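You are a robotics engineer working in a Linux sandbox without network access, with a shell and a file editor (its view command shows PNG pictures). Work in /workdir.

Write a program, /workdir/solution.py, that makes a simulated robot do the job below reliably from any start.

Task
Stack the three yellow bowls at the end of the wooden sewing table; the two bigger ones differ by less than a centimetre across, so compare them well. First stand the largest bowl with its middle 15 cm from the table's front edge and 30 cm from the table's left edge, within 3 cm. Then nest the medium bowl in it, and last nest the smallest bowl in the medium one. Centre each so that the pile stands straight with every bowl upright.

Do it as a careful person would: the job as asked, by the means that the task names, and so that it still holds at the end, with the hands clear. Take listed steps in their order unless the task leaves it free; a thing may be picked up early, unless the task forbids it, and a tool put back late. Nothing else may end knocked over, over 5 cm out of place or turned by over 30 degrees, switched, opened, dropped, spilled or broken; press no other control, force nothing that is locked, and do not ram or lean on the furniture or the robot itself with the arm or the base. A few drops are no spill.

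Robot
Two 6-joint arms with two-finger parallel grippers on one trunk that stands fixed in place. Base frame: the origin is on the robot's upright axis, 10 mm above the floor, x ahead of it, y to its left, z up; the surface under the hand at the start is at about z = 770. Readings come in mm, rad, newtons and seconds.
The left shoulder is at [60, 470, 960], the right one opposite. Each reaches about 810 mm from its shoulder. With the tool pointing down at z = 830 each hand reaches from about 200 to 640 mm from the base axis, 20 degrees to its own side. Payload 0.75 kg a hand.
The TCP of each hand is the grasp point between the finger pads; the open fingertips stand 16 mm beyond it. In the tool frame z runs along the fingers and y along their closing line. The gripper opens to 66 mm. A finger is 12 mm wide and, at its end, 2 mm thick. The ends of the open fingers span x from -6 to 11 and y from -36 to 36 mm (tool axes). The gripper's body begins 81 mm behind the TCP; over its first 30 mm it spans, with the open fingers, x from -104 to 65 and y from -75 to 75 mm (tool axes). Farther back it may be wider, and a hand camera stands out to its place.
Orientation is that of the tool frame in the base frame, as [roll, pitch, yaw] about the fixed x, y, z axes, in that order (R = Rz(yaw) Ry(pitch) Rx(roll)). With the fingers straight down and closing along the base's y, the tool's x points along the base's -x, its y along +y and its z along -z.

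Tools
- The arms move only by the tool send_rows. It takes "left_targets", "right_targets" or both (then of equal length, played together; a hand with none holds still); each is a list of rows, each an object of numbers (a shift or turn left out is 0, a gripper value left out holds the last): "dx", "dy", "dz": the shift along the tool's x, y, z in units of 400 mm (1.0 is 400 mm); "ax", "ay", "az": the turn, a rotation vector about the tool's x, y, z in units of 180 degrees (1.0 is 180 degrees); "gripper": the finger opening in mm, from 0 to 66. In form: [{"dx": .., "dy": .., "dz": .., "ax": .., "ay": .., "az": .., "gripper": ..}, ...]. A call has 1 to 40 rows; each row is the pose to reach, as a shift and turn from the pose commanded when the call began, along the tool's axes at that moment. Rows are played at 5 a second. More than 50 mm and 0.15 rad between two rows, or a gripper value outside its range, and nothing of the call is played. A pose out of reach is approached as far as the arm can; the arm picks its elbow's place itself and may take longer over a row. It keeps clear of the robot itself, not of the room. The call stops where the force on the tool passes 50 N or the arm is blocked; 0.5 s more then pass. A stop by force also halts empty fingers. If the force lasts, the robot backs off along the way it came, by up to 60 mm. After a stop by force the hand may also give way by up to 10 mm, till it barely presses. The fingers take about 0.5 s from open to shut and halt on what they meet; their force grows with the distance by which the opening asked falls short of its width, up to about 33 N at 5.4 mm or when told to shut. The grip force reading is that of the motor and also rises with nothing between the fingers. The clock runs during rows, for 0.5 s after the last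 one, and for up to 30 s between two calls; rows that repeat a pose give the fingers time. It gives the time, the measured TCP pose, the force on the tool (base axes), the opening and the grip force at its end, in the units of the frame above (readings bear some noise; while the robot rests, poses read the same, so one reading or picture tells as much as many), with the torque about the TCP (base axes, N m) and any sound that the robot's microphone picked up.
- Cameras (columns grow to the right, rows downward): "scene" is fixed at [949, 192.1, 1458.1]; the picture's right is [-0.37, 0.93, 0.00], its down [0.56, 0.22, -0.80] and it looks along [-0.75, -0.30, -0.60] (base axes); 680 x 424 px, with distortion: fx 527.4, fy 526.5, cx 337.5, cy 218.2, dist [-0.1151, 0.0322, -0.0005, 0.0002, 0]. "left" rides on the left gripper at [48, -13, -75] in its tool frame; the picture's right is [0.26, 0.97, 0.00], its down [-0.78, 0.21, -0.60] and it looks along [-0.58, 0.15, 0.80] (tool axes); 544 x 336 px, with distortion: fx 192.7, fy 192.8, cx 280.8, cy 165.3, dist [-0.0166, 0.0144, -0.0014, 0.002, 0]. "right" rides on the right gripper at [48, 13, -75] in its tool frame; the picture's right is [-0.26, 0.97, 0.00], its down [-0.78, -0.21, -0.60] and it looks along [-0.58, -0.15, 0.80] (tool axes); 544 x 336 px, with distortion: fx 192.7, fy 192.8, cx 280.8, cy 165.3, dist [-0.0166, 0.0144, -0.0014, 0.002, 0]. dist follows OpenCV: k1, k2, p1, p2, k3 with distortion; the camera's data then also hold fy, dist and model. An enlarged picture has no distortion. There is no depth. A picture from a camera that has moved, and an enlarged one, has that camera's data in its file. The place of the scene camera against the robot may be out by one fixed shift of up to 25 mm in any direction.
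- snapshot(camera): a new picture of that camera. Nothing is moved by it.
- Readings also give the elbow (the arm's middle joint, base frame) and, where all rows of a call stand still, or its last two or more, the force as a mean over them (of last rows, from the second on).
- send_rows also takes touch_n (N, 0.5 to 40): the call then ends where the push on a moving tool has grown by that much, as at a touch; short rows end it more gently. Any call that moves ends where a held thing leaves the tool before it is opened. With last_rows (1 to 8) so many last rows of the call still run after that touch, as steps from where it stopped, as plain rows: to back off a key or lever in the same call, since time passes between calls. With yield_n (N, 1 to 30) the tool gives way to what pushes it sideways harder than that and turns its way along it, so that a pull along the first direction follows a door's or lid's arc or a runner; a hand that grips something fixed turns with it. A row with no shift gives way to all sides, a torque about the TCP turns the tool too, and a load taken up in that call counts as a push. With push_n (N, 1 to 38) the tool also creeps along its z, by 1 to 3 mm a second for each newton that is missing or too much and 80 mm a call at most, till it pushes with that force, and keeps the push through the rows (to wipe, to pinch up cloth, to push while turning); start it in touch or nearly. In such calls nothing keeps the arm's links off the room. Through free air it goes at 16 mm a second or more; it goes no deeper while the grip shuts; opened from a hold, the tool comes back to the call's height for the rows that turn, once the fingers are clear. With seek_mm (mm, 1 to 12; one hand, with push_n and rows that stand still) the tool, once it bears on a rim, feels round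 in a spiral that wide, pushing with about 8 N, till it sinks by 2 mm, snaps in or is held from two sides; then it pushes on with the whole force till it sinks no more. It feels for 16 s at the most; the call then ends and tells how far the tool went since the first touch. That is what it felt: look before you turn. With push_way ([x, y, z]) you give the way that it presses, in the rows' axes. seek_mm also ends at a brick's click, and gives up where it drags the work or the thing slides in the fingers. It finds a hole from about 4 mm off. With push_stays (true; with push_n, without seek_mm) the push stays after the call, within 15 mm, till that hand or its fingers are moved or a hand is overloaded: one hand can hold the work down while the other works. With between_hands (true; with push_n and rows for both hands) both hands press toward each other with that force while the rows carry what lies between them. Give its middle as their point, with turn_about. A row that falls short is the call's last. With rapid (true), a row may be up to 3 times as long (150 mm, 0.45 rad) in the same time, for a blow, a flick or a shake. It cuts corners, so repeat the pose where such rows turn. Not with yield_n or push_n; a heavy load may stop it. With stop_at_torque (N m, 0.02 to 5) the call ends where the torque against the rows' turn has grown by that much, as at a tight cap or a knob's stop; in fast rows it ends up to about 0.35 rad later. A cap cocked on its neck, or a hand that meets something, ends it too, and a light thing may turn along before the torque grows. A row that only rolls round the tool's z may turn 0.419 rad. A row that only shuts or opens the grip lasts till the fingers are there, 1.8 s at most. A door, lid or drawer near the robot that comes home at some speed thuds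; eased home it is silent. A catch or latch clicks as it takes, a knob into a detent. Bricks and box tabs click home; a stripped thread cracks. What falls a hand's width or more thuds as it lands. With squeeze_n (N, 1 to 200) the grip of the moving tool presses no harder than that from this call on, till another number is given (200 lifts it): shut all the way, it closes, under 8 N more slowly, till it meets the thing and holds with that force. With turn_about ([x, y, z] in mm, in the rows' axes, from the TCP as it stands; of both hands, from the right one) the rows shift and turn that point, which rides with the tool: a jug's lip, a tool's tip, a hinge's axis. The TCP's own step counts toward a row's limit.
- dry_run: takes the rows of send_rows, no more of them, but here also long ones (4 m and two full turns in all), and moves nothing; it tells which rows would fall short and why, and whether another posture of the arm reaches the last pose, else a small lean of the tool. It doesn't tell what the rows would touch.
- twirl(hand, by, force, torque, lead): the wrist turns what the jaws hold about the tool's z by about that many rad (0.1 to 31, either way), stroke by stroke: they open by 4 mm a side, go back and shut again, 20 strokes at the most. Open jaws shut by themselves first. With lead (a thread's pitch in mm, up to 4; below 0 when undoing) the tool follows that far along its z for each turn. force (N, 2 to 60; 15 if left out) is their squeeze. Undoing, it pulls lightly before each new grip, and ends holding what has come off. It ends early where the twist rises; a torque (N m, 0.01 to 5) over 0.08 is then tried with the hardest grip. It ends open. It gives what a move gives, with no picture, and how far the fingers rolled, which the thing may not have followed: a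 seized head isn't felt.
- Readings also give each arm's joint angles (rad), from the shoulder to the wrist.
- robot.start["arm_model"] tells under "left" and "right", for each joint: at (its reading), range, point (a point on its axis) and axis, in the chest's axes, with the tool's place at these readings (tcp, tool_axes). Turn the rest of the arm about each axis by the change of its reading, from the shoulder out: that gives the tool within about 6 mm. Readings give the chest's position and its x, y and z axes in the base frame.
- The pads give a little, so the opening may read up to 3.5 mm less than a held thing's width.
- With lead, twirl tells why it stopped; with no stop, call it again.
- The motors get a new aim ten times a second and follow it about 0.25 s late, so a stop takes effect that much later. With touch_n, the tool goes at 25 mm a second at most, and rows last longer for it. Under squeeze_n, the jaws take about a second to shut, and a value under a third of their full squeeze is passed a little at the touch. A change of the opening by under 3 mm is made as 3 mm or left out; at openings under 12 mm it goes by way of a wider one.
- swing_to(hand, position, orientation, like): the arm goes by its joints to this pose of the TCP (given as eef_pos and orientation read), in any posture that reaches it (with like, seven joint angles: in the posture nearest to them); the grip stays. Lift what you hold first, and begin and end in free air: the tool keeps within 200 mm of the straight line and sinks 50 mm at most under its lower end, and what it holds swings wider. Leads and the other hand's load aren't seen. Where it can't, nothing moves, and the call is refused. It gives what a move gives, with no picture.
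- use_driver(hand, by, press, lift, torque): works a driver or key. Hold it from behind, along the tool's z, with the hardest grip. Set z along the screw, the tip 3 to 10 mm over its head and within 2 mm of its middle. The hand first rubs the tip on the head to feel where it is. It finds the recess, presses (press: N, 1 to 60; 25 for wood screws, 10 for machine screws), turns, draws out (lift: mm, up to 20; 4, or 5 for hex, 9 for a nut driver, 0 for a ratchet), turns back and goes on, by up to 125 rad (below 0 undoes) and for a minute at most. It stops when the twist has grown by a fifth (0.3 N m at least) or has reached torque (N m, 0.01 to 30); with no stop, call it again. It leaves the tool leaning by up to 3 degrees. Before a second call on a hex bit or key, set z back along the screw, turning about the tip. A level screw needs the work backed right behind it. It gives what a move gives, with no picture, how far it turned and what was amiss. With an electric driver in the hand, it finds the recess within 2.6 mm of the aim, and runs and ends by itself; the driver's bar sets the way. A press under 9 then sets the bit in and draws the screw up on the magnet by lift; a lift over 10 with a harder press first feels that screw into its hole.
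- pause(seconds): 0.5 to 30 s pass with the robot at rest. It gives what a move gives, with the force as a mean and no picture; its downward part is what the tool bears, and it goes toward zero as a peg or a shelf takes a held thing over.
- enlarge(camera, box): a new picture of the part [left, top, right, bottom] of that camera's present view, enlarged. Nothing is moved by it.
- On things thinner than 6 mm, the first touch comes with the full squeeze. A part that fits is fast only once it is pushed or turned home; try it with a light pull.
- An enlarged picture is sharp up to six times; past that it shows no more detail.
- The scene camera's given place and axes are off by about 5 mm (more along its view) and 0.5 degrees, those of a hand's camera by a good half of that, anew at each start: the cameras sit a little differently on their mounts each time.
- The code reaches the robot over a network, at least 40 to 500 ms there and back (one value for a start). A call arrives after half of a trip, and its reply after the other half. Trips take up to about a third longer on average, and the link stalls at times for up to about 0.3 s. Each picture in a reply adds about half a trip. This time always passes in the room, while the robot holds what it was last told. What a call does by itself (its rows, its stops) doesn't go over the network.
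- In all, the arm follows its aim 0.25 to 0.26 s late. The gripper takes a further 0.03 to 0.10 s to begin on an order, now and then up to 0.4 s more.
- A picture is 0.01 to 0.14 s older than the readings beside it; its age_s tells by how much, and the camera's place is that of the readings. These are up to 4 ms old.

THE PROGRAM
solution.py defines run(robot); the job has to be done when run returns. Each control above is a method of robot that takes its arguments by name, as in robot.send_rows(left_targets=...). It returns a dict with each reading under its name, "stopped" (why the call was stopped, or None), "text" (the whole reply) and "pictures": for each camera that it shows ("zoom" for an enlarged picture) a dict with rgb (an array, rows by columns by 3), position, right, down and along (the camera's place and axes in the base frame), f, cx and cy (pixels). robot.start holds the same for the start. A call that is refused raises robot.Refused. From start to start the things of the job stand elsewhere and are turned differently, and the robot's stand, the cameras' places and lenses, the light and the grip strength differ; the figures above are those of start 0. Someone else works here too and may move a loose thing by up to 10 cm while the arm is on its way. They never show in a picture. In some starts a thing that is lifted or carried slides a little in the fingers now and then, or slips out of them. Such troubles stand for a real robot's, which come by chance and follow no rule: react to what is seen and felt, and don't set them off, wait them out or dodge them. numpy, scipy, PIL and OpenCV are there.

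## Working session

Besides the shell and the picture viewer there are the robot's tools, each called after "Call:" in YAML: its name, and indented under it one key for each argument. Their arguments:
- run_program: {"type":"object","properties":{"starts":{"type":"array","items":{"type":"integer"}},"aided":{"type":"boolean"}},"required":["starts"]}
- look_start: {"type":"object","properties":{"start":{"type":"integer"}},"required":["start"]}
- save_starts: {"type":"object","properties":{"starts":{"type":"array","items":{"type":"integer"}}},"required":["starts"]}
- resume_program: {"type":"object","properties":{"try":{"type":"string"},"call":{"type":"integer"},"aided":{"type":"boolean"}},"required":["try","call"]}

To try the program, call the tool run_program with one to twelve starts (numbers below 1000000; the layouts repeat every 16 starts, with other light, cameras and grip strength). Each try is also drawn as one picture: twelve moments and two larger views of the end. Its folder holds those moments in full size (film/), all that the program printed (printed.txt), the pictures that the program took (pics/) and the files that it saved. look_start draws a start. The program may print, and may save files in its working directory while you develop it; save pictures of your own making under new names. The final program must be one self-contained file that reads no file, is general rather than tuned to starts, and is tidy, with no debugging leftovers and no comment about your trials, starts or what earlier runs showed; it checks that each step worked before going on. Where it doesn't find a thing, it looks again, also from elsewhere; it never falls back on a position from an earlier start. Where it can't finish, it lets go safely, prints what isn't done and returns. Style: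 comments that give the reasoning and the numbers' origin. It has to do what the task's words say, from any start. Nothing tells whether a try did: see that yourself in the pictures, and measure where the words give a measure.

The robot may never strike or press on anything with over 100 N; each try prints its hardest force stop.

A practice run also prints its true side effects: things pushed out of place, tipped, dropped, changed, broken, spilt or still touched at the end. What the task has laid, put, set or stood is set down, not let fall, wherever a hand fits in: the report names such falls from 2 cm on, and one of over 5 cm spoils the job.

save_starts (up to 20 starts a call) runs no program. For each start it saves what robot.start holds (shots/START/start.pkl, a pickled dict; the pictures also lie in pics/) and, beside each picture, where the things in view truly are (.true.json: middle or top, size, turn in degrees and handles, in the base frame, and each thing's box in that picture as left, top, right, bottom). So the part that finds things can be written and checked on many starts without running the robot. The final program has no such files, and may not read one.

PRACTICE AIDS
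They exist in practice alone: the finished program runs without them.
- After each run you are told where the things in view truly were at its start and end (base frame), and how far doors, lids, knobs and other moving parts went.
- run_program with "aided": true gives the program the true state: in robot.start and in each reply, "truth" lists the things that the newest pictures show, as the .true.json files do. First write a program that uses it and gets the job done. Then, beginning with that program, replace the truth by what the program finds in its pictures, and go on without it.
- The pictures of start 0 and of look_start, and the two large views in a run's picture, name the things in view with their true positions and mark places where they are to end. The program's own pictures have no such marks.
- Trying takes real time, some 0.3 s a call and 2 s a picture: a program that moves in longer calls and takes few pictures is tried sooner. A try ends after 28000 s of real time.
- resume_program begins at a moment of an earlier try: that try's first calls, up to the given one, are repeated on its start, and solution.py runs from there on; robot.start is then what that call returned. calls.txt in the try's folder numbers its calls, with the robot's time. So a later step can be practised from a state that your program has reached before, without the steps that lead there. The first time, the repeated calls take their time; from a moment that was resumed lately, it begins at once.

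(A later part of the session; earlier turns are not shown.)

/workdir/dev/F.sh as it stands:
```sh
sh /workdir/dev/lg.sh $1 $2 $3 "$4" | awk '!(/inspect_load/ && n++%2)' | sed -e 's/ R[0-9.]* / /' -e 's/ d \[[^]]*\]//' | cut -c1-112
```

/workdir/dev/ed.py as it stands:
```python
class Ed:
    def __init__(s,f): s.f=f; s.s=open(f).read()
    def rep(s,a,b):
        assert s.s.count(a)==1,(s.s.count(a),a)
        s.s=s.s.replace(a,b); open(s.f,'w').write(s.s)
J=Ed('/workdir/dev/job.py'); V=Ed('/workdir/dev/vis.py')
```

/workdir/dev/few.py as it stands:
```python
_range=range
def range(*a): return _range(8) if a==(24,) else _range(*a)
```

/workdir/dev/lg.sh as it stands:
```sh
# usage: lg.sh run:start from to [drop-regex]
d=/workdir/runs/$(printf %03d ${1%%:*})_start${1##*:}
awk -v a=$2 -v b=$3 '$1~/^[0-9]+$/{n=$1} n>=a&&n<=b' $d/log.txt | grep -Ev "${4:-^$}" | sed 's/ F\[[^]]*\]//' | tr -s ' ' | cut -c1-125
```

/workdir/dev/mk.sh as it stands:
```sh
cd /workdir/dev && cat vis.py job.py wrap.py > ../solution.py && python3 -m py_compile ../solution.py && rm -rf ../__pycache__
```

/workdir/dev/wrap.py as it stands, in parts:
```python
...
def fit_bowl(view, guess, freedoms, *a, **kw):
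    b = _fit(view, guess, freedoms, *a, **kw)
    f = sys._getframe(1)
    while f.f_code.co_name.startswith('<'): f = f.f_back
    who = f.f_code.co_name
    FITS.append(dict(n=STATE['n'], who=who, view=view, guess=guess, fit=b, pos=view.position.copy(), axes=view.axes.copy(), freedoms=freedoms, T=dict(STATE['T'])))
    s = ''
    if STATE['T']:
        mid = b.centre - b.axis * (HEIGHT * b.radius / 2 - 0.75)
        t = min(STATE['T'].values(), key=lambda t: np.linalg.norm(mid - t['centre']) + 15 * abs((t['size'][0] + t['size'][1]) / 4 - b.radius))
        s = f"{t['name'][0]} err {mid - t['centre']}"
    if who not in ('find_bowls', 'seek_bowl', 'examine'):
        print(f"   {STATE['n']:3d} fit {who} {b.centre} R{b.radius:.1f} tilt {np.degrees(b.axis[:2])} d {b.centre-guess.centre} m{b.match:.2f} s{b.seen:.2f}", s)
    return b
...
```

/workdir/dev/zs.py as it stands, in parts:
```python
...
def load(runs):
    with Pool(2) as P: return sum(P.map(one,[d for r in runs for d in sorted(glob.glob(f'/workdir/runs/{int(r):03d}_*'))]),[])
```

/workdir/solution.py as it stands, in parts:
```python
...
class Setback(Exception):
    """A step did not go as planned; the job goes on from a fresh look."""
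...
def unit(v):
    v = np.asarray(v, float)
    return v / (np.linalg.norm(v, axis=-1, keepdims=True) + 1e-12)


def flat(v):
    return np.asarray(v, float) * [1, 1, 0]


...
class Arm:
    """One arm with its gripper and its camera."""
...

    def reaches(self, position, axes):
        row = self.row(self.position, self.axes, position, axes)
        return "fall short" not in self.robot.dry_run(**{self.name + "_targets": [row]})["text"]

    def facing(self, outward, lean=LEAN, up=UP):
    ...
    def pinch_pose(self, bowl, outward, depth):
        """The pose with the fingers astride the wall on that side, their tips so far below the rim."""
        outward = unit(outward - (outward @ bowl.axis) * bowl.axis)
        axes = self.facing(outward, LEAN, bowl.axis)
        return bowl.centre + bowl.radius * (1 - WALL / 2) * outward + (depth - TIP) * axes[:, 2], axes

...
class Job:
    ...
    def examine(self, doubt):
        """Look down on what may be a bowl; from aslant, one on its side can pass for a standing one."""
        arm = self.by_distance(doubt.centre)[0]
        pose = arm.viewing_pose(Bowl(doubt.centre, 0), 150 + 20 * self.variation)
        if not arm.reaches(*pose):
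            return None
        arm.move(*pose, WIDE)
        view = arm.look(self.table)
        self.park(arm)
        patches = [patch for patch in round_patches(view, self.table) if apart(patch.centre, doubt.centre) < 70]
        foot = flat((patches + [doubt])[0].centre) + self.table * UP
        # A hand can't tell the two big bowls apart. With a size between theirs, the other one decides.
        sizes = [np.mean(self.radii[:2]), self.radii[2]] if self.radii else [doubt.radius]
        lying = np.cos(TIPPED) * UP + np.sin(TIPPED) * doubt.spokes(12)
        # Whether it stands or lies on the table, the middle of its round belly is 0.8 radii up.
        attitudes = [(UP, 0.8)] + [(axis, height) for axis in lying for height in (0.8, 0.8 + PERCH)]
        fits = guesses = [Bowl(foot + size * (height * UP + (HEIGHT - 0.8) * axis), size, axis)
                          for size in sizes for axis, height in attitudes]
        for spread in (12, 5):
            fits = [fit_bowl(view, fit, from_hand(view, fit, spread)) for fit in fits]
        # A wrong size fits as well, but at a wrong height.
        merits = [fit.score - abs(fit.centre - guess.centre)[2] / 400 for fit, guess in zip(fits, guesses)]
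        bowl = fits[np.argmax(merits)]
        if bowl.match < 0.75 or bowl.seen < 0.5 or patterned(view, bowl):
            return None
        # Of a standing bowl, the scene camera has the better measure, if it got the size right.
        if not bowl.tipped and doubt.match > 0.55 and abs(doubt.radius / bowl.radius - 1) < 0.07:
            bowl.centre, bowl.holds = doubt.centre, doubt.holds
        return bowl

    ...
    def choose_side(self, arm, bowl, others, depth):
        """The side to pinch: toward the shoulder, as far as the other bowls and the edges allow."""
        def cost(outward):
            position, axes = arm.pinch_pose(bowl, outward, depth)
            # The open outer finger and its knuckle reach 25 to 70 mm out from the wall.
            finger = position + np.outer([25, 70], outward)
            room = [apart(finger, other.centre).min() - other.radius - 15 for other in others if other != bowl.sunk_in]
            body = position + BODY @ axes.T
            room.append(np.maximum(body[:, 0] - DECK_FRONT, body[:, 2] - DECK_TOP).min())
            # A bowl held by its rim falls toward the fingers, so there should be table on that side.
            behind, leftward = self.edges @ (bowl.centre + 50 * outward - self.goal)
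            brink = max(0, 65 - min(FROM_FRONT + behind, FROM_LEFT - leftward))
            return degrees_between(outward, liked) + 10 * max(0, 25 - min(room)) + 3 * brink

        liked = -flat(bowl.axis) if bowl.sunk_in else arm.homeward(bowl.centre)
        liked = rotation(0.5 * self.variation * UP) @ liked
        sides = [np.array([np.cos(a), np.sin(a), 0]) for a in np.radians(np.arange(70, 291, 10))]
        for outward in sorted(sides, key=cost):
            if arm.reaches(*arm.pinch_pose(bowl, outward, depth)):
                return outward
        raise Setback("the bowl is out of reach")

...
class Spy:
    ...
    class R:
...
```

```bash
cd /workdir/dev; python3 - <<'E'
from ed import *
W=Ed('/workdir/dev/wrap.py')
W.rep("""    if who not in ('find_bowls', 'seek_bowl', 'examine'):""","""    if who == 'best_fit' and sys._getframe(1).f_code.co_name == 'best_fit': who = 'load'
    if who not in ('find_bowls', 'seek_bowl', 'examine', 'fit', 'best_fit'):""")
open('wrap.py','a').write('''_fk = find_cocked
def find_cocked(*a):
    b = _fk(*a)
    if b: print(f"   {STATE['n']:3d} cocked {b.centre} R{b.radius:.1f} axis {100*b.axis} m{b.match:.2f} s{b.seen:.2f}")
    return b
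''')
open('F.sh','w').write('''sh /workdir/dev/lg.sh $1 $2 $3 "$4" | grep -v 'fit fit\\|best_fit' | sed -e 's/ R[0-9.]* / /' -e 's/ d \\[[^]]*\\]//' | cut -c1-112 | head -60\n''')
E
sed -i 's/cut -c1-125$/cut -c1-125 | grep -v "fit fit\\|best_fit" | head -80/' lg.sh
sh F.sh 35:168 6 39 'park|close_up'; python3 - <<'E'
import pickle
L=pickle.load(open('/workdir/runs/035_start168/log.pkl','rb'))
for i in (5,6): print(L[i][0],L[i][2]['text'][:500],L[i][2].get('left_joint angles'))
print(L[0][2]['arm_model']['left']['range'])
E
```

```text
 6 t94 l pick<stand n21 at [ 434 93 1016] err [-17.3 49.4 -9. ] w43.9 REACH 
Setback: the left arm fell short (no reason given).
 stock [([441, 8], 75.1, 0, False), ([437, 0], 71.6, 0, False), ([360, -140], 56.9, 0, False)]
 12 t105 l pick<stand n21 at [ 438 97 1018] err [-13.1 52.9 -7. ] w43.9 REACH 
Setback: the left arm fell short (no reason given).
 stock [([441, 8], 75.1, 0, False), ([437, 0], 71.6, 0, False), ([360, -140], 56.9, 0, False)]
 18 t116 l pick<stand n18 at [ 404 49 1008] err [ 5.2 0.3 -10. ] w43.9 
 19 fit sight [439.3 -6.1 899.1] tilt [ -9.5 -19. ] m0.97 s0.80 m err [-3.8 -6.3 10.5]
 20 t118 l pick<stand n6 at [414 56 945] err [-2.8 -0.5 -3.4] w43.9 
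 21 fit sight [439.3 -3.2 898.4] tilt [ -9.8 -18.1] m0.98 s0.73 m err [-3.7 -4.2 9.6]
 22 t119 l pick<stand n5 at [425 63 906] err [-0.5 0.2 -1.3] w43.9 
 23 fit sight [439.4 -1.4 899.2] tilt [-10.8 -18.6] m0.89 s0.64 m err [-2.8 -1.9 10.8]
 24 t121 l pick<stand n5 at [424 64 904] err [-0.3 0.7 -2.2] w3.4 
 25 t123 l pick<stand n5 at [426 62 929] err [ 1. -1.5 -5.5] w3.4 
 TRUE l [454 9 821] tilt 0 foot 776 75.5
 TRUE m [457 17 876] tilt 19 foot 832 71.5
 depth 29
 27 t124 l carry_low<stand n5 at [425 63 984] err [-0.2 0.3 3.5] w3.4 
 28 t127 l carry_low<stand n12 at [408 225 970] err [-1.8 1.8 2.4] w3.4 
 TRUE m [469 193 917] tilt 6 foot 874 71.5
 depth 19
 30 t130 l settle<stand n10 at [410 229 885] err [1.6 0.7 2.4] w3.4 
 31 t132 l stand<clear_away n4 at [410 228 874] err [ 1.3 -0.2 1.2] w3.4 
 TRUE m [471 196 822] tilt 5 foot 778 71.5
 33 t133 l release<release n5 at [410 227 874] err [ 0.3 -0.9 -0.1] w15.6 
 34 t136 l release<release n8 at [406 229 926] err [ 0.9 -0.1 1.8] w15.6 
 TRUE m [467 193 819] tilt 0 foot 776 71.5
dry_run every row is in reach None
send_rows t: 93.5
left_eef_pos: [434.0, 93.3, 1016.0]
left_orientation: [-2.979, -0.012, -0.11]
left_contact_force: [-11.3, 12.4, -4.1]
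left_ft_torque: [-0.34, -0.18, -0.05]
left_grip_width: 43.9
left_grasp_force: 0.0
left_joint angles: [0.838, 0.897, 0.0, 0.288, -0.147, 2.049, -2.475]
left_elbow: [242.0, 268.0, 1100.0]
left hand out of reach, approached as far as the arm can: row 18 (row 18: the arm is stretched; short by 11.0 mm and 0.052 rad)
right_eef_pos: [317.3, -439.8, 1045.9]
right_orientation: [- [0.838, 0.897, 0.0, 0.288, -0.147, 2.049, -2.475]
[[-3.05433, 3.05433], [-1.81514, 1.22173], [0.0, 0.0], [0.03491, 3.10669], [-3.05433, 3.05433], [-1.8326, 2.19911], [-3.05433, 3.05433]]
```

```bash
cd /workdir/dev; python3 - <<'E'
from ed import *
J.rep('''    def reaches(self, position, axes):
        row = self.row(self.position, self.axes, position, axes)
        return "fall short" not in self.robot.dry_run(**{self.name + "_targets": [row]})["text"]
''','''    def reaches(self, *poses):
        rows = [self.row(self.position, self.axes, *pose) for pose in poses]
        return "fall short" not in self.robot.dry_run(**{self.name + "_targets": rows})["text"]
''')
J.rep('if not arm.reaches(*pose):','if not arm.reaches(pose):')
J.rep('if arm.reaches(*arm.pinch_pose(bowl, outward, depth)):','if arm.reaches(arm.pinch_pose(bowl, outward, depth - 110), arm.pinch_pose(bowl, outward, depth)):')
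E
python3 mkrun.py 17:28 few.py; python3 -m py_compile ../solution.py
```

```text
(no output)
```

Call:
resume_program:
  try: "024_start28"
  call: 63
  aided: true

```text
start 28: the program ran to its end; ended at 473 s after 207 calls; force stops 0; side effects: none; picture: runs/036_start28/film.png
truly, at the start (base frame, mm): large bowl middle [445.0, -220.0, 830.0], turned 90.0 degrees; medium bowl middle [351.0, 174.0, 828.0], turned 154.0 degrees; small bowl middle [288.0, -182.0, 819.0], turned 176.0 degrees; marking chalk middle [536.0, -231.0, 790.0], turned -131.0 degrees; coat button middle [555.0, -289.0, 788.0], turned 113.0 degrees; pattern weight middle [555.0, -330.0, 805.0], turned 90.0 degrees; pattern weight middle [575.0, -390.0, 805.0], turned 90.0 degrees; pattern weight middle [555.0, -450.0, 805.0], turned 90.0 degrees; hem piece middle [552.0, -28.0, 786.0], its own corners [[635.0, -102.0, 786.0], [639.0, 36.0, 787.0], [472.0, 43.0, 787.0], [468.0, -94.0, 787.0]], 100% lying open; hand crank machine crank middle [775.0, -335.0, 992.0], turned to 0.0 degrees (shut 0.0, open 360.0)
truly, at the end (base frame, mm): large bowl middle [375.0, -34.0, 830.0], turned -144.0 degrees; sewing table top top [474.0, -1130.0, 786.0], turned -90.0 degrees; medium bowl middle [375.0, -34.0, 837.0], turned 141.0 degrees; small bowl middle [376.0, -35.0, 833.0], turned 117.0 degrees; pattern weight middle [555.0, -450.0, 805.0], turned 90.0 degrees; pattern weight middle [555.0, -330.0, 805.0], turned 90.0 degrees; pattern weight middle [575.0, -390.0, 805.0], turned 90.0 degrees; coat button middle [555.0, -289.0, 788.0], turned 113.0 degrees; marking chalk middle [536.0, -231.0, 790.0], turned -131.0 degrees; tracing sheet middle [574.0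, -610.0, 786.0], its own corners [[664.0, -681.0, 786.0], [665.0, -541.0, 786.0], [485.0, -540.0, 786.0], [484.0, -680.0, 786.0]], 100% lying open
truly, parts that move: hand crank machine crank turns from 0 (shut) to 360 (open) degrees: 0 at the start, 0 to 0 on the way, 0 at the end; hand crank machine bobbin drawer slides from 0 (shut) to 55 (open) mm: 0 at the start, 0 to 0 on the way, 0 at the end; hand crank machine needle bar slides from 0 (shut) to 24 (open) mm: 0 at the start, 0 to 0 on the way, 0 at the end; hand crank machine presser foot slides from 0 (shut) to 13 (open) mm: 0 at the start, 0 to 0 on the way, 0 at the end; hand crank machine feed dog slides from -3 (shut) to 3 (open) mm: 0 at the start, 0 to 0 on the way, 0 at the end; hand crank machine foot lever turns from 0 (shut) to 50 (open) degrees: 0 at the start, 0 to 0 on the way, 0 at the end
Setback: a bowl was tipped.
Setback: the bowl is not in the fingers.
Setback: a bowl was tipped.
Done: the three bowls stand nested at their place.
```

```bash
cd /workdir/dev; sh F.sh 36:28 0 40 'park|close_up'
```

```text
 TRUE l [372 -20 830] tilt 0 foot 786 73.5
 TRUE m [524 166 839] tilt 54 foot 796 69.75
 TRUE s [ 288 -182 819] tilt 0 foot 786 56.25
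 16 t127 l examine<_e n22 at [ 488 195 1003] err [ 2.3 3.8 -10.2] w65.9 
 18 fit examine [550.3 184. 860.1] axis [56. 59.7 57.5] m0.92 s1.00
 stock [([550, 184], 73.6, 0, True)]
 19 t137 l set_upright<step n15 at [ 543 181 1007] err [ 1.2 0.3 -8.6] w16.0 
 20 fit sight [546.6 181.8 859.1] tilt [31.6 34.8] m0.97 s0.77 m err [ -0.9 -10.1 -4.3]
 21 t138 l set_upright<step n3 at [538 179 961] err [-0.8 0.8 -4.3] w16.0 
 22 fit sight [547.2 184.1 860.7] tilt [31. 34.9] m0.94 s0.62 m err [ 0. -7.9 -2.9]
 23 t140 l set_upright<step n2 at [537 179 956] err [-1.7 -1.6 0.3] w0.0 
 24 t143 l set_upright<step n9 at [540 180 914] err [ 0.8 -0.2 3.2] w0.0 
 25 t147 l set_upright<step n17 at [479 113 908] err [ 2.5 2.4 -3.5] w0.0 
Setback: a bowl was tipped.
 TRUE m [488 135 828] tilt 0 foot 786 69.75
 stock [([373, -19], 75.5, 0, False), ([488, 137], 71.3, 0, False), ([289, -183], 57.2, 0, False)]
 38 t171 r pick<stand n10 at [283 -68 978] err [-3.1 1.3 -0.7] w43.7 
 39 fit seek [380.6 -18.6 862.6] tilt [-0.5 3.5] m0.94 s0.88
 40 t174 r pick<stand n8 at [312 -54 893] err [ 1.6 1.2 -0.1] w43.7 
```

```bash
cd /workdir/dev; cat > droptest.py <<'E'

_mv=Arm.move; PEND={'m':True,'s':True}
def _move(self, position, axes=None, opening=None, step=25.0, dwell=1):
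    f=sys._getframe(1)
    if f.f_code.co_name=='nest' and axes is not None and step==20:
        k='s' if f.f_locals['nested'] else 'm'
        if PEND[k]:
            PEND[k]=False
            D=np.random.default_rng(int(abs(position[0])*1000)).uniform(*{'m':(30,72),'s':(35,70)}[k])
            print(f'Drop {k} {D:.0f}')
            _mv(self, position+D*unit(flat(self.position-position)), axes, None, 20)
            _mv(self, self.position, opening=12, dwell=4)
            raise Setback('dropped')
    return _mv(self, position, axes, opening, step, dwell)
Arm.move=_move
E
sh mk.sh; cat droptest.py >> ../solution.py
```

```text
(no output)
```

Call:
run_program:
  starts: [0,1,2,3,4,5]
  aided: true

```text
start 0: the program ran to its end; ended at 214 s after 158 calls; force stops 0; side effects: none; picture: runs/037_start0/film.png
truly, at the start (base frame, mm): large bowl middle [476.0, -225.0, 816.0], turned 89.0 degrees; medium bowl middle [402.0, 156.0, 814.0], turned -141.0 degrees; small bowl middle [315.0, -245.0, 804.0], turned 105.0 degrees; marking chalk middle [567.0, -238.0, 774.0], turned 48.0 degrees; pattern weight middle [583.0, -338.0, 789.0], turned 89.0 degrees; coat button middle [584.0, -298.0, 772.0], turned 112.0 degrees; pattern weight middle [602.0, -399.0, 789.0], turned 89.0 degrees; pattern weight middle [581.0, -458.0, 789.0], turned 89.0 degrees; hem piece middle [587.0, -36.0, 771.0], its own corners [[669.0, -111.0, 771.0], [675.0, 26.0, 771.0], [509.0, 37.0, 771.0], [502.0, -100.0, 772.0]], 100% lying open; thread spool middle [807.0, -193.0, 1057.0], turned -179.0 degrees; hand crank machine crank middle [803.0, -347.0, 977.0], turned to 0.0 degrees (shut 0.0, open 360.0); presser feet drawer middle [421.0, 26.0, 625.0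], slid to 55.1 (shut 0.0, open 328.0)
truly, at the end (base frame, mm): large bowl middle [394.0, -31.0, 816.0], turned 64.0 degrees; medium bowl middle [394.0, -31.0, 823.0], turned -167.0 degrees; small bowl middle [390.0, -31.0, 819.0], turned 79.0 degrees; pattern weight middle [581.0, -458.0, 789.0], turned 89.0 degrees; pattern weight middle [583.0, -338.0, 789.0], turned 89.0 degrees; pattern weight middle [602.0, -399.0, 789.0], turned 89.0 degrees; coat button middle [584.0, -298.0, 772.0], turned 112.0 degrees; marking chalk middle [567.0, -238.0, 774.0], turned 48.0 degrees; tracing sheet middle [597.0, -618.0, 770.0], its own corners [[685.0, -691.0, 770.0], [688.0, -551.0, 770.0], [508.0, -546.0, 770.0], [505.0, -686.0, 771.0]], 100% lying open
truly, parts that move: hand crank machine crank turns from 0 (shut) to 360 (open) degrees: 0 at the start, 0 to 0 on the way, 0 at the end; presser feet drawer slides from 0 (shut) to 328 (open) mm: 55.1 at the start, 55.1 to 55.1 on the way, 55.1 at the end; hand crank machine bobbin drawer slides from 0 (shut) to 55 (open) mm: 0 at the start, 0 to 0 on the way, 0 at the end; hand crank machine feed dog slides from -3 (shut) to 3 (open) mm: 0 at the start, 0 to 0 on the way, 0 at the end
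SURVEY goal [402.3 -31.2 766.7] radii [76.4 73.  57.9] shift [ 11.   -5.8 -14.3]
Drop m 34
Setback: dropped.
Drop s 66
Setback: dropped.
Done: the three bowls stand nested at their place.

start 1: the program ran to its end; ended at 227 s after 151 calls; force stops 0; side effects: bowl tipped; picture: runs/037_start1/film.png
truly, at the start (base frame, mm): large bowl middle [504.0, -138.0, 832.0], turned 95.0 degrees; sewing table top top [612.0, -1042.0, 788.0], turned -85.0 degrees; medium bowl middle [383.0, 243.0, 830.0], turned -1.0 degrees; small bowl middle [339.0, -162.0, 821.0], turned 122.0 degrees; marking chalk middle [596.0, -141.0, 792.0], turned -126.0 degrees; coat button middle [620.0, -196.0, 791.0], turned -62.0 degrees; pattern weight middle [623.0, -238.0, 807.0], turned 95.0 degrees; hem piece middle [594.0, 63.0, 789.0], its own corners [[683.0, -4.0, 789.0], [675.0, 134.0, 790.0], [508.0, 127.0, 790.0], [516.0, -11.0, 790.0]], 100% lying open; pattern weight middle [648.0, -296.0, 807.0], turned 95.0 degrees
truly, at the end (base frame, mm): large bowl middle [405.0, 41.0, 832.0], turned 117.0 degrees; sewing table top top [612.0, -1042.0, 788.0], turned -85.0 degrees; medium bowl middle [508.0, 179.0, 840.0], turned -17.0 degrees; small bowl middle [339.0, -162.0, 821.0], turned 122.0 degrees; pattern weight middle [634.0, -358.0, 807.0], turned 95.0 degrees; pattern weight middle [648.0, -296.0, 807.0], turned 95.0 degrees; tracing sheet middle [667.0, -516.0, 789.0], its own corners [[763.0, -578.0, 789.0], [751.0, -438.0, 789.0], [572.0, -454.0, 789.0], [584.0, -593.0, 789.0]], 100% lying open; pattern weight middle [623.0, -238.0, 807.0], turned 95.0 degrees
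truly, parts that move: hand crank machine crank turns from 0 (shut) to 360 (open) degrees: 0 at the start, 0 to 0 on the way, 0 at the end; hand crank machine bobbin drawer slides from 0 (shut) to 55 (open) mm: 0 at the start, 0 to 0 on the way, 0 at the end; zippers drawer slides from 0 (shut) to 328 (open) mm: 57.1 at the start, 57.1 to 57.1 on the way, 57.1 at the end; hand crank machine foot lever turns from 0 (shut) to 50 (open) degrees: 0 at the start, 0 to 0 on the way, 0 at the end; hand crank machine presser foot slides from 0 (shut) to 13 (open) mm: 0 at the start, 0 to 0 on the way, 0 at the end; hand crank machine feed dog slides from -3 (shut) to 3 (open) mm: 0 at the start, 0 to 0 on the way, 0 at the end; hand crank machine needle bar slides from 0 (shut) to 24 (open) mm: 0 at the start, 0 to 0 on the way, 0 at the end
SURVEY goal [407.3  47.6 785.9] radii [73.3 69.9 55.6] shift [ 5.5 -1.3 -2.8]
Setback: the bowl is not where it was seen last.
Drop m 68
Setback: dropped.
Setback: the bowl is not where it was seen last.
Setback: the bowl is not where it was seen last.
Setback: the bowl is not where it was seen last.
Setback: the bowl is not where it was seen last.
Setback: the bowl is not where it was seen last.
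Not done: the large bowl was last seen 4 mm from its place; no bowl is nested.

start 2: the program ran to its end; ended at 250 s after 181 calls; force stops 0; side effects: none; picture: runs/037_start2/film.png
truly, at the start (base frame, mm): large bowl middle [448.0, -263.0, 826.0], turned 88.0 degrees; sewing table top top [451.0, -1173.0, 781.0], turned -92.0 degrees; medium bowl middle [358.0, 126.0, 824.0], turned -3.0 degrees; small bowl middle [299.0, -238.0, 815.0], turned 88.0 degrees; marking chalk middle [539.0, -276.0, 785.0], turned -132.0 degrees; hem piece middle [561.0, -73.0, 782.0], its own corners [[642.0, -150.0, 782.0], [649.0, -12.0, 782.0], [483.0, 0.0, 782.0], [475.0, -138.0, 783.0]], 100% lying open; coat button middle [556.0, -334.0, 784.0], turned 112.0 degrees; pattern weight middle [555.0, -376.0, 800.0], turned 88.0 degrees; presser feet drawer middle [416.0, -12.0, 637.0], slid to 33.3 (shut 0.0, open 328.0)
truly, at the end (base frame, mm): large bowl middle [383.0, -70.0, 826.0], turned 153.0 degrees; sewing table top top [451.0, -1173.0, 781.0], turned -92.0 degrees; medium bowl middle [383.0, -70.0, 833.0], turned -130.0 degrees; small bowl middle [387.0, -71.0, 829.0], turned 73.0 degrees; pattern weight middle [551.0, -496.0, 800.0], turned 88.0 degrees; pattern weight middle [555.0, -376.0, 800.0], turned 88.0 degrees; pattern weight middle [573.0, -437.0, 800.0], turned 88.0 degrees; coat button middle [556.0, -334.0, 784.0], turned 112.0 degrees; marking chalk middle [539.0, -276.0, 785.0], turned -132.0 degrees; tracing sheet middle [567.0, -656.0, 782.0], its own corners [[654.0, -729.0, 781.0], [659.0, -589.0, 781.0], [479.0, -584.0, 781.0], [475.0, -724.0, 782.0]], 100% lying open
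truly, parts that move: presser feet drawer slides from 0 (shut) to 328 (open) mm: 33.3 at the start, 33.3 to 33.3 on the way, 33.3 at the end; hand crank machine crank turns from 0 (shut) to 360 (open) degrees: 0 at the start, 0 to 0 on the way, 0 at the end; hand crank machine bobbin drawer slides from 0 (shut) to 55 (open) mm: 0 at the start, 0 to 0 on the way, 0 at the end; hand crank machine foot lever turns from 0 (shut) to 50 (open) degrees: 0 at the start, 0 to 0 on the way, 0 at the end; hand crank machine presser foot slides from 0 (shut) to 13 (open) mm: 0 at the start, 0 to 0 on the way, 0 at the end; hand crank machine needle bar slides from 0 (shut) to 24 (open) mm: 0 at the start, 0 to 0 on the way, 0 at the end; hand crank machine feed dog slides from -3 (shut) to 3 (open) mm: 0 at the start, 0 to 0 on the way, 0 at the end
SURVEY goal [369.1 -67.4 779.1] radii [75.2 71.7 56.9] shift [15.6  9.9 -9.6]
Drop m 54
Setback: dropped.
Setback: a bowl was tipped.
Setback: the pile is not where it was seen last.
Drop s 37
Setback: dropped.
Done: the three bowls stand nested at their place.

start 3: the program ran to its end; ended at 318 s after 231 calls; force stops 0; side effects: none; picture: runs/037_start3/film.png
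truly, at the start (base frame, mm): large bowl middle [532.0, -122.0, 818.0], turned 95.0 degrees; sewing table top top [641.0, -1026.0, 774.0], turned -85.0 degrees; medium bowl middle [394.0, 255.0, 816.0], turned 126.0 degrees; small bowl middle [368.0, -194.0, 807.0], turned -148.0 degrees
truly, at the end (base frame, mm): large bowl middle [445.0, 65.0, 818.0], turned 59.0 degrees; sewing table top top [641.0, -1026.0, 774.0], turned -85.0 degrees; medium bowl middle [445.0, 65.0, 825.0], turned 162.0 degrees; small bowl middle [446.0, 63.0, 821.0], turned 135.0 degrees; pattern weight middle [661.0, -342.0, 793.0], turned 95.0 degrees
truly, parts that move: hand crank machine crank turns from 0 (shut) to 360 (open) degrees: 0 at the start, 0 to 0 on the way, 0 at the end; light pad key slides from 0 (shut) to 3 (open) mm: -0 at the start, -0 to -0 on the way, -0 at the end; hand crank machine bobbin drawer slides from 0 (shut) to 55 (open) mm: 0 at the start, 0 to 0 on the way, 0 at the end; hand crank machine needle bar slides from 0 (shut) to 24 (open) mm: 0 at the start, 0 to 0 on the way, 0 at the end
SURVEY goal [439.5  58.7 773.7] radii [74.  70.4 55.9] shift [ 4.7 18.  -7.6]
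Drop m 38
Setback: dropped.
Setback: the bowl is not in the fingers.
Setback: the bowl has slid toward the fingertips.
Drop s 60
Setback: dropped.
Done: the three bowls stand nested at their place.

start 4: the program ran to its end; ended at 359 s after 278 calls; force stops 0; side effects: none; picture: runs/037_start4/film.png
truly, at the start (base frame, mm): large bowl middle [493.0, -201.0, 833.0], turned 85.0 degrees; sewing table top top [445.0, -1110.0, 790.0], turned -95.0 degrees; medium bowl middle [434.0, 200.0, 831.0], turned -60.0 degrees; small bowl middle [336.0, -181.0, 822.0], turned 3.0 degrees; marking chalk middle [583.0, -219.0, 794.0], turned -135.0 degrees; hem piece middle [616.0, -18.0, 790.0], its own corners [[693.0, -99.0, 790.0], [708.0, 38.0, 791.0], [542.0, 59.0, 791.0], [527.0, -77.0, 792.0]], 100% lying open; coat button middle [597.0, -278.0, 792.0], turned -72.0 degrees; pattern weight middle [593.0, -320.0, 809.0], turned 85.0 degrees
truly, at the end (base frame, mm): large bowl middle [429.0, -3.0, 833.0], turned 93.0 degrees; sewing table top top [445.0, -1110.0, 790.0], turned -95.0 degrees; medium bowl middle [429.0, -3.0, 840.0], turned -36.0 degrees; small bowl middle [429.0, -4.0, 836.0], turned 26.0 degrees; pattern weight middle [583.0, -439.0, 809.0], turned 85.0 degrees; pattern weight middle [608.0, -381.0, 809.0], turned 85.0 degrees; pattern weight middle [593.0, -320.0, 809.0], turned 85.0 degrees; tracing sheet middle [589.0, -600.0, 790.0], its own corners [[673.0, -678.0, 790.0], [685.0, -538.0, 790.0], [506.0, -523.0, 790.0], [494.0, -662.0, 790.0]], 100% lying open; coat button middle [597.0, -278.0, 792.0], turned -72.0 degrees; marking chalk middle [583.0, -219.0, 794.0], turned -135.0 degrees
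truly, parts that move: hand crank machine crank turns from 0 (shut) to 360 (open) degrees: 0 at the start, 0 to 0 on the way, 0 at the end; hand crank machine bobbin drawer slides from 0 (shut) to 55 (open) mm: 0 at the start, 0 to 0 on the way, 0 at the end; light pad key slides from 0 (shut) to 3 (open) mm: -0 at the start, -0 to -0 on the way, -0 at the end; hand crank machine needle bar slides from 0 (shut) to 24 (open) mm: 0 at the start, 0 to 0 on the way, 0 at the end; hand crank machine feed dog slides from -3 (shut) to 3 (open) mm: 0 at the start, 0 to 0 on the way, 0 at the end; hand crank machine foot lever turns from 0 (shut) to 50 (open) degrees: 0 at the start, 0 to 0 on the way, 0 at the end; hand crank machine presser foot slides from 0 (shut) to 13 (open) mm: 0 at the start, 0 to 0 on the way, 0 at the end
SURVEY goal [428.6  -4.4 788.8] radii [72.3 68.7 54.8] shift [ 10.5   3.8 -11.8]
Setback: the bowl is not in the fingers.
Drop m 46
Setback: dropped.
Setback: the bowl is out of reach.
Setback: the bowl is out of reach.
Setback: the bowl is not in the fingers.
Drop s 56
Setback: dropped.
Done: the three bowls stand nested at their place.

start 5: the program ran to its end; ended at 341 s after 204 calls; force stops 0; side effects: none; picture: runs/037_start5/film.png
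truly, at the start (base frame, mm): large bowl middle [487.0, -152.0, 834.0], turned 91.0 degrees; sewing table top top [534.0, -1061.0, 788.0], turned -89.0 degrees; medium bowl middle [377.0, 230.0, 832.0], turned 109.0 degrees; small bowl middle [322.0, -202.0, 822.0], turned -104.0 degrees; marking chalk middle [579.0, -160.0, 792.0], turned -129.0 degrees; hem piece middle [590.0, 43.0, 789.0], its own corners [[675.0, -29.0, 789.0], [676.0, 108.0, 789.0], [509.0, 112.0, 789.0], [508.0, -25.0, 790.0]], 100% lying open
truly, at the end (base frame, mm): large bowl middle [404.0, 32.0, 834.0], turned 140.0 degrees; sewing table top top [534.0, -1061.0, 788.0], turned -89.0 degrees; medium bowl middle [404.0, 32.0, 841.0], turned 62.0 degrees; small bowl middle [407.0, 32.0, 837.0], turned -109.0 degrees; pattern weight middle [602.0, -379.0, 807.0], turned 91.0 degrees; pattern weight middle [621.0, -319.0, 807.0], turned 91.0 degrees; tracing sheet middle [625.0, -539.0, 789.0], its own corners [[716.0, -607.0, 788.0], [713.0, -467.0, 788.0], [533.0, -471.0, 788.0], [536.0, -611.0, 789.0]], 100% lying open; pattern weight middle [599.0, -260.0, 807.0], turned 91.0 degrees; coat button middle [599.0, -219.0, 790.0], turned -65.0 degrees
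truly, parts that move: hand crank machine crank turns from 0 (shut) to 360 (open) degrees: 0 at the start, 0 to 0 on the way, 0 at the end; light pad key slides from 0 (shut) to 3 (open) mm: -0 at the start, -0 to -0 on the way, -0 at the end; hand crank machine bobbin drawer slides from 0 (shut) to 55 (open) mm: 0 at the start, 0 to 0 on the way, 0 at the end; hand crank machine needle bar slides from 0 (shut) to 24 (open) mm: 0 at the start, 0 to 0 on the way, 0 at the end; hand crank machine feed dog slides from -3 (shut) to 3 (open) mm: 0 at the start, 0 to 0 on the way, 0 at the end; hand crank machine foot lever turns from 0 (shut) to 50 (open) degrees: 0 at the start, 0 to 0 on the way, 0 at the end; hand crank machine presser foot slides from 0 (shut) to 13 (open) mm: 0 at the start, 0 to 0 on the way, 0 at the end
SURVEY goal [403.7  33.4 790.4] radii [75.1 71.7 56.9] shift [ 9.3  1.  -9.1]
Setback: the bowl is not where it was seen last.
Drop m 51
Setback: dropped.
Setback: a bowl was tipped.
Drop s 62
Setback: dropped.
Done: the three bowls stand nested at their place.
```

```bash
cd /workdir/runs; for s in 0 1 2 3 4 5; do echo == $s; grep -n -A9 '^Setback: dropped' 037_start$s/log.txt | grep -E 'TRUE|cocked' | tr -s ' ' | cut -c1-90 | head -7; done; cd ../dev; grep -n 'Drop\|Setback' ../runs/037_start1/log.txt | head -3; sh F.sh 37:1 85 112 'park' | head -30
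```

```text
== 0
106- TRUE l [386 -37 816] tilt 0 foot 770 R 75.5
107- TRUE m [385 -37 823] tilt 1 foot 780 R 71.5
171- TRUE l [394 -31 816] tilt 0 foot 770 R 75.5
172- TRUE m [394 -31 823] tilt 0 foot 780 R 71.5
173- TRUE s [ 466 -126 811] tilt 17 foot 777 R 57.5
== 1
119- TRUE l [387 53 832] tilt 0 foot 788 R 72.0
120- TRUE m [508 179 840] tilt 54 foot 798 R 68.25
== 2
102- TRUE l [382 -56 826] tilt 0 foot 781 R 74.0
103- TRUE m [385 72 835] tilt 54 foot 792 R 70.25
262- TRUE l [383 -70 826] tilt 0 foot 781 R 74.0
263- TRUE m [383 -70 833] tilt 1 foot 790 R 70.25
264- TRUE s [387 -71 829] tilt 1 foot 796 R 56.5
== 3
115- TRUE l [430 89 818] tilt 0 foot 774 R 72.0
116- TRUE m [439 103 868] tilt 53 foot 826 R 68.25
119- 73 cocked [427.2 66.7 901.3] R70.4 axis [-35.1 -59.9 72. ] m0.85 s0.64
298- TRUE l [448 52 818] tilt 0 foot 774 R 72.0
299- TRUE m [448 52 825] tilt 1 foot 783 R 68.25
300- TRUE s [446 54 821] tilt 1 foot 788 R 55.0
== 4
124- TRUE l [439 9 833] tilt 0 foot 790 R 71.5
125- TRUE m [448 22 883] tilt 52 foot 842 R 67.75
128- 84 cocked [433.5 -1.4 909.8] R68.7 axis [-47.4 -64.9 59.5] m1.00 s0.68
300- TRUE l [437 -54 833] tilt 0 foot 790 R 71.5
301- TRUE m [437 -54 840] tilt 1 foot 798 R 67.75
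302- TRUE s [440 -56 836] tilt 1 foot 804 R 54.5
== 5
120- TRUE l [378 30 834] tilt 0 foot 788 R 75.25
121- TRUE m [523 121 842] tilt 54 foot 798 R 71.25
287- TRUE l [404 32 834] tilt 0 foot 788 R 75.25
288- TRUE m [404 32 841] tilt 1 foot 798 R 71.25
289- TRUE s [407 32 837] tilt 1 foot 803 R 57.25
56:Setback: the bowl is not where it was seen last.
113:Drop m 68
116:Setback: dropped.
 85 t126 l _move<pick n7 at [343 114 903] err [ 0.9 -0.8 0.1] w43.9 
 86 fit sight [389.1 55.6 874.4] tilt [-0.9 -1. ] m0.95 s0.79 l err [ 2.8 3.3 -0.1]
 87 t128 l _move<pick n5 at [345 110 866] err [0.8 1.7 0.7] w43.9 
 88 fit sight [386.9 56.1 875.5] tilt [-0.6 0.2] m0.93 s0.68 l err [0.3 2.9 1. ]
 89 t131 l _move<pick n5 at [344 110 865] err [-0.6 -0.4 -0.4] w3.4 
 90 t132 l _move<pick n2 at [343 110 867] err [-1.4 0.9 -6.4] w3.4 
 TRUE l [393 64 834] tilt 2 foot 790 72.0
 91 fit load [394.8 67.5 878.4] tilt [0.2 0.2] m0.90 s0.36 l err [1.7 3.4 1.9]
 depth 27
 92 t135 l _move<carry_low n6 at [358 90 875] err [ 1.9 -0.5 3.6] w3.4 
 TRUE l [408 44 842] tilt 2 foot 798 72.0
 93 fit load [409.6 47. 886.4] tilt [-0. 0.5] m0.86 s0.35 l err [1.6 2.7 1.9]
 depth 27
 94 t137 l _move<settle n2 at [356 92 870] err [-0.9 1.1 -0.9] w3.4 
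 95 t138 l _move<stand n3 at [357 89 866] err [ 0.2 -1.9 4. ] w3.4 
 TRUE l [406 42 834] tilt 2 foot 790 72.0
 97 t141 l _move<release n5 at [357 89 865] err [ 0. 0. -1.4] w16.4 
 98 t143 l _move<release n8 at [353 94 914] err [ 0.4 0.2 -0.9] w16.4 
 TRUE l [405 41 832] tilt 0 foot 788 72.0
 102 fit close_up [526.5 197.9 868.2] tilt [0. 0.] m0.86 s1.00 m err [ 18.5 18.9 -12.2]
 102 fit close_up [526.8 196.8 867.5] tilt [0. 0.] m0.83 s1.00 m err [ 18.8 17.8 -12.5]
 103 fit close_up [405.7 43.7 873.1] tilt [0. 0.] m1.00 s1.00 l err [ 0.7 2.7 -1.8]
 103 fit close_up [405.7 43.7 872.9] tilt [0. 0.] m1.00 s1.00 l err [ 0.7 2.7 -1.8]
 104 fit close_up [ 337.6 -158.4 851.7] tilt [0. 0.] m0.98 s1.00 s err [-1.4 3.6 -1.4]
 104 fit close_up [ 337.6 -158.5 851.5] tilt [0. 0.] m0.98 s1.00 s err [-1.4 3.5 -1.6]
 stock [([406, 44], 73.8, 0, False), ([527, 197], 69.2, 0, False), ([338, -158], 55.6, 0, False)]
106 t157 l _move<pick n14 at [440 244 974] err [-2.6 -1.2 -7.1] w43.9 
 107 fit seek [577.1 100.9 903. ] tilt [-2.1 6. ] m0.57 s0.53
Setback: the bowl is not where it was seen last.
 111 fit close_up [526.7 197.8 868.2] tilt [0. 0.] m0.82 s1.00 m err [ 18.7 18.8 -12.2]
```

```bash
cd /workdir/dev; sh F.sh 37:4 84 165 'park|close_up' | head -32; echo; sh F.sh 37:3 73 125 'park|close_up' | head -45
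```

```text
 84 cocked [433.5 -1.4 909.8] axis [-47.4 -64.9 59.5] m1.00 s0.68
 stock [([442, 8], 72.5, 0, False), ([433, -1], 68.7, 0, True), ([337, -183], 54.8, 0, False)]
 88 t127 l _move<pick n19 at [ 343 21 1008] err [ -1.7 20.7 -12.8] w44.0 REACH 
 89 fit sight [427.2 -10.4 917.3] tilt [-33.9 -30. ] m0.72 s0.69 m err [ 2.7 -11.6 9.8]
 90 t129 l _move<pick n6 at [378 37 963] err [-5. -0.5 -0.4] w44.0 
 91 fit sight [419.6 -19.9 927.6] tilt [-29. -34.] m0.72 s0.78 m err [ -8.2 -18.3 19.7]
 92 t131 l _move<pick n4 at [403 36 958] err [ 2.9 -2.1 6.7] w44.0 
 93 fit sight [427.2 -16.8 925.7] tilt [-29.8 -35. ] m0.80 s0.78 m err [ -0.1 -14.5 19. ]
 94 t133 l _move<settle n2 at [406 39 953] err [ 1.7 -0.6 2.6] w44.0 
 95 t134 l _move<settle n2 at [404 42 948] err [ 0.4 2.2 -2. ] w44.0 
 96 t136 l _move<pick n5 at [404 42 946] err [-0.9 0.6 -2.1] w3.3 
 97 t138 l _move<pick n5 at [402 41 970] err [-1.4 -1.3 -6.6] w3.3 
 TRUE l [441 10 833] tilt 0 foot 790 71.5
 TRUE m [448 20 910] tilt 49 foot 868 67.75
 98 fit load [427. -15.8 948.6] tilt [-29.2 -31.9] m0.71 s0.42 m err [ -0.7 -13.7 12.5]
 depth 21
 99 t140 l _move<carry_low n3 at [ 403 40 1001] err [ 0.4 -0.5 1.5] w3.3 
100 t144 l _move<carry_low n15 at [379 200 983] err [-1.5 2.1 1.9] w3.3 
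 TRUE m [429 169 944] tilt 6 foot 902 67.75
 101 fit load [436.3 163.6 979.3] tilt [ 1.6 -2. ] m0.80 s0.50 m err [ 6.2 -4. -4.4]
 depth 15
102 t147 l _move<settle n10 at [379 200 896] err [ 0.5 -0.4 0.5] w3.3 
103 t148 l _move<stand n3 at [379 200 886] err [ 1. 0.1 -0.3] w3.3 
 TRUE m [434 173 850] tilt 5 foot 808 67.75
105 t151 l _move<release n5 at [380 200 886] err [0.8 0.1 0.2] w16.3 
106 t153 l _move<release n8 at [377 203 939] err [ 1.4 -0.8 2.7] w16.3 
 TRUE m [433 173 831] tilt 0 foot 790 67.75
 stock [([443, 9], 72.5, 0, False), ([437, 173], 68.9, 0, False), ([337, -183], 54.8, 0, False)]
114 t167 l _move<pick n17 at [370 74 976] err [ 1.6 2.7 -4.6] w43.7 
 115 fit seek [445.3 1.7 877.5] tilt [1.1 1. ] m0.95 s0.81
116 t170 l _move<pick n6 at [383 54 902] err [-3.5 1.7 -4.3] w43.7 
 117 fit sight [442.5 1.9 877.5] tilt [-0.8 -0.9] m0.97 s0.78 l err [ 2. -7.4 2.6]

 73 cocked [427.2 66.7 901.3] axis [-35.1 -59.9 72. ] m0.85 s0.64
 stock [([436, 83], 78.4, 0, False), ([427, 67], 70.4, 0, True), ([376, -202], 55.9, 0, False)]
 77 t96 l _move<pick n19 at [ 385 77 1029] err [ 2.3 -0.8 -8.2] w43.9 
 78 fit sight [423.4 60.5 901.9] tilt [-12.6 -36.1] m0.52 s0.64 m err [ -6.7 -16.8 3.5]
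 79 t99 l _move<pick n6 at [418 100 972] err [-1.4 0.3 -1.6] w43.9 
 80 fit sight [430. 76.3 893.1] tilt [-20.3 -36.1] m0.79 s0.63 m err [ 5.5 -1. -3. ]
 81 t101 l _move<pick n7 at [427 132 926] err [-0.7 -0.6 -3. ] w43.9 
 82 fit sight [427.2 76.9 891.5] tilt [-19.9 -36.5] m0.78 s0.61 m err [ 2.3 -0.1 -4.5]
 83 t103 l _move<pick n5 at [427 133 926] err [ 0.3 1.2 -0.7] w3.4 
 84 t105 l _move<pick n5 at [428 132 950] err [ 0.7 -1.1 -5.4] w3.4 
 TRUE l [435 78 818] tilt 0 foot 774 72.0
 TRUE m [439 92 898] tilt 43 foot 856 68.25
 85 fit load [426.1 68.2 926.5] tilt [-22.9 -34.1] m0.97 s0.34 m err [3.4 0.5 0.1]
 depth 38
 86 t107 l _move<carry_low n4 at [427 132 982] err [-0.5 -0.2 -0.7] w3.4 
 87 t111 l _move<carry_low n17 at [308 284 940] err [-2.1 0.9 8. ] w3.4 
 TRUE m [358 243 910] tilt 2 foot 868 68.25
 88 fit load [362.7 245.9 952. ] tilt [1.2 4. ] m0.74 s0.40 m err [ 3.8 -0. 1.3]
 depth 26
 89 t114 l _move<settle n11 at [313 284 847] err [ 2.9 -1.8 1.3] w3.4 
 90 t115 l _move<settle n2 at [312 284 847] err [ 2.4 -2.1 1.3] w3.4 
 91 t116 l _move<settle n2 at [309 286 846] err [-0.8 0.5 0.8] w3.4 
 92 t118 l _move<stand n3 at [313 285 843] err [ 2.9 -0.8 7.1] w3.9 
 TRUE m [363 243 819] tilt 5 foot 777 68.25
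 94 t120 l _move<release n5 at [308 288 834] err [-4.2 2.8 -9.8] w16.1 
 95 t122 l _move<release n8 at [305 290 884] err [ 0.2 -0.2 0.9] w15.9 
 TRUE m [361 246 816] tilt 0 foot 774 68.25
 stock [([442, 74], 73.5, 0, False), ([367, 245], 70.6, 0, False), ([376, -202], 55.9, 0, False)]
103 t134 l _move<pick n15 at [357 127 961] err [ 1.3 2.9 -6.2] w43.9 
 104 fit seek [446.8 84.4 863.8] tilt [0.7 1.1] m0.95 s0.82
105 t136 l _move<pick n6 at [378 123 895] err [-0.5 -2.6 1.6] w43.9 
 106 fit sight [443.1 84.9 865.5] tilt [-0.7 -0.9] m0.94 s0.80 l err [8.6 7.6 4.6]
107 t138 l _move<pick n5 at [382 122 855] err [-0.1 2.3 -1.1] w43.9 
 108 fit sight [440.8 83. 864. ] tilt [ 0.3 -0.2] m0.86 s0.69 l err [5.5 5.2 3.1]
109 t140 l _move<settle n2 at [382 119 855] err [ 1. -0.2 -0.4] w43.9 
110 t141 l _move<pick n5 at [382 119 854] err [ 0. 0. -1.1] w4.7 
111 t142 l _move<pick n2 at [382 118 856] err [-0.8 -0.5 -5.2] w4.7 
 TRUE l [441 81 820] tilt 0 foot 776 72.0
 112 fit load [444.6 86.7 869. ] tilt [0.5 0.5] m0.88 s0.38 l err [3.3 5.4 6.1]
 depth 28
113 t146 l _move<carry_low n14 at [387 116 862] err [-1.4 -0.7 1.9] w4.7 
 TRUE l [434 62 823] tilt 1 foot 780 72.0
 114 fit load [437.8 66.2 871. ] tilt [-0.6 0.1] m0.82 s0.39 l err [4.2 4.2 5.1]
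 depth 24
115 t148 l _move<settle n2 at [388 118 864] err [ 0.2 -0.2 -0.7] w4.7 
```

```bash
cd /workdir/dev; grep -n -B3 'out of reach' ../runs/037_start4/log.txt | cut -c1-140 | head; python3 - <<'E'
import pickle
L=pickle.load(open('/workdir/runs/037_start4/log.pkl','rb'))
D=[(i,l[2]['text']) for i,l in enumerate(L) if l[0]=='dry_run']
print([i for i,_ in D])
for i,t in D[2:9]: print(i,t[:330])
i=[i for i,t in D if i>120][0]
print([l[2].get('left_joint angles') for l in L[:i] if 'left_joint angles' in l[2]][-1])
E
```

```text
239-   166 fit close_up [ 336.9 -182.5  853.8] R55.1 tilt [0. 0.] d [ 0.5  1.8 -5.5] m0.98 s0.91 s err [ 0.9 -1.5  0.1]
240-   166 fit close_up [ 336.9 -182.7  853.5] R54.8 tilt [0. 0.] d [-0.1 -0.2 -0.3] m0.97 s0.91 s err [ 0.9 -1.7 -0.1]
241-      stock [([435, -9], 72.5, 0, False), ([442, -23], 68.7, 0, True), ([337, -183], 54.8, 0, False)]
242:Setback: the bowl is out of reach.
--
246-   192 fit close_up [ 336.9 -182.5  853.8] R55.1 tilt [0. 0.] d [ 0.6  1.7 -5.5] m0.99 s0.91 s err [ 0.9 -1.5  0.1]
247-   192 fit close_up [ 336.8 -182.7  853.5] R54.8 tilt [0. 0.] d [-0.1 -0.2 -0.3] m0.98 s0.91 s err [ 0.8 -1.7 -0.1]
248-      stock [([435, -9], 72.6, 0, False), ([442, -23], 68.7, 0, True), ([337, -183], 54.8, 0, False)]
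249:Setback: the bowl is out of reach.
[26, 51, 66, 86, 87, 113, 137, 167, 168, 169, 170, 171, 172, 173, 174, 175, 176, 177, 178, 179, 180, 181, 182, 183, 184, 185, 186, 187, 188, 189, 193, 194, 195, 196, 197, 198, 199, 200, 201, 202, 203, 204, 205, 206, 207, 208, 209, 210, 211, 212, 213, 214, 215, 219, 236, 256]
66 every row is in reach
86 left hand would fall short: row 1 (row 1: the arm is stretched; short by 21.0 mm and 0.087 rad; another posture of the arm reaches the last pose)
87 every row is in reach
113 every row is in reach
137 every row is in reach
167 left hand would fall short: row 1, 2 (row 1: joint 5 at its end (1 is at the shoulder); short by 221.0 mm and 0.611 rad; no clear posture reaches the last pose from here)
168 left hand would fall short: row 1, 2 (row 1: joint 5 at its end (1 is at the shoulder); short by 214.0 mm and 0.506 rad; no clear posture reaches the last pose from here)
[0.148, -0.311, 0.0, 1.934, -0.063, 1.545, -1.428]
```

```bash
cd /workdir/dev; sh F.sh 37:4 138 165 'park|close_up|sight' | tail -22;  sh F.sh 37:4 216 236 'park|close_up' | head -26
```

```text
150 t218 l _move<nest n9 at [392 41 981] err [1.7 1.1 5.1] w3.3 
 TRUE m [431 -9 938] tilt 0 foot 896 67.75
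 151 fit load [434.3 -10.2 983.4] tilt [1.7 1.6] m0.77 s0.57 m err [ 2.1 -2.4 5.7]
 depth 18
 151 fit nest [434. -9.9 876.9] tilt [0. 0.] m1.00 s0.31 l err [ 4. -5.9 2. ]
152 t221 l _move<settle n5 at [390 42 948] err [-1. 0.9 -1.5] w3.3 
 TRUE m [431 -5 903] tilt 3 foot 862 67.75
 153 fit load [432.9 -8.3 951.7] tilt [-0.4 -0.8] m0.76 s0.55 m err [ 2.1 -2.8 8.9]
 depth 20
 153 fit nest [433.2 -11.6 877.2] tilt [0. 0.] m1.00 s0.35 l err [ 3.2 -7.6 2.3]
154 t223 l _move<settle n5 at [391 37 911] err [ 0.7 -1. -1.8] w3.3 
155 t224 l _move<settle n2 at [390 38 911] err [-0.6 -0.3 -2.3] w3.3 
156 t225 l _move<settle n2 at [390 39 911] err [-0.7 0.6 -2. ] w3.3 
157 t227 l _move<settle n5 at [394 35 904] err [ 2.2 -1.2 6.7] w3.3 
158 t228 l _move<settle n3 at [393 36 899] err [ 0.7 -0.5 1.6] w3.3 
 TRUE l [432 -9 833] tilt 0 foot 790 71.5
 TRUE m [432 -9 851] tilt 4 foot 810 67.75
160 t231 l _move<release n5 at [393 35 902] err [ 0.7 -1.1 2.9] w16.3 
161 t233 l _move<release n8 at [389 40 948] err [-1.3 1. -4. ] w16.3 
 TRUE l [432 -8 833] tilt 0 foot 790 71.5
 TRUE m [432 -8 840] tilt 1 foot 798 67.75
 165 cocked [442.1 -22.6 911.7] axis [ 30.2 -73.6 60.6] m0.66 s0.57
 stock [([435, -9], 72.5, 1, False), ([337, -183], 54.8, 0, False)]
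220 t268 r _move<pick n16 at [ 323 -266 958] err [ 0.5 -2.8 -8.8] w44.0 
 221 fit seek [ 338.4 -174.7 857.6] tilt [ 2.2 -0.6] m0.99 s0.87
222 t270 r _move<pick n6 at [ 330 -237 894] err [ 0.4 -0.1 0.2] w44.0 
 223 fit sight [ 339.6 -179.4 855.6] tilt [0.3 0.4] m0.99 s0.82 s err [3.5 1.4 2.1]
224 t272 r _move<pick n6 at [ 330 -229 852] err [-0.3 2.2 -0.7] w44.0 
 225 fit sight [ 338.7 -181.4 854.7] tilt [-0.7 -0.2] m0.94 s0.79 s err [ 3.1 -0.3 1.1]
226 t274 r _move<settle n2 at [ 330 -232 852] err [-0.6 0.4 -0.3] w44.0 
227 t276 r _move<pick n5 at [ 329 -232 852] err [-0.3 -0.1 0.3] w4.4 
228 t278 r _move<pick n5 at [ 328 -233 880] err [-0.8 -1.1 -1.9] w4.4 
 TRUE s [ 339 -184 850] tilt 1 foot 818 54.5
 229 fit load [ 341.1 -182.7 882.9] tilt [1.3 0.4] m0.98 s0.57 s err [1.4 1.1 1.3]
 depth 19
230 t281 r _move<carry_low n11 at [ 398 -201 884] err [-65.9 -32.1 2.2] w0.0 stopped in row 6 (right hand): the 
Setback: the bowl is not in the fingers.
 TRUE s [ 406 -158 822] tilt 0 foot 790 54.5
 stock [([435, -9], 72.7, 1, False), ([408, -160], 54.7, 0, False)]
```

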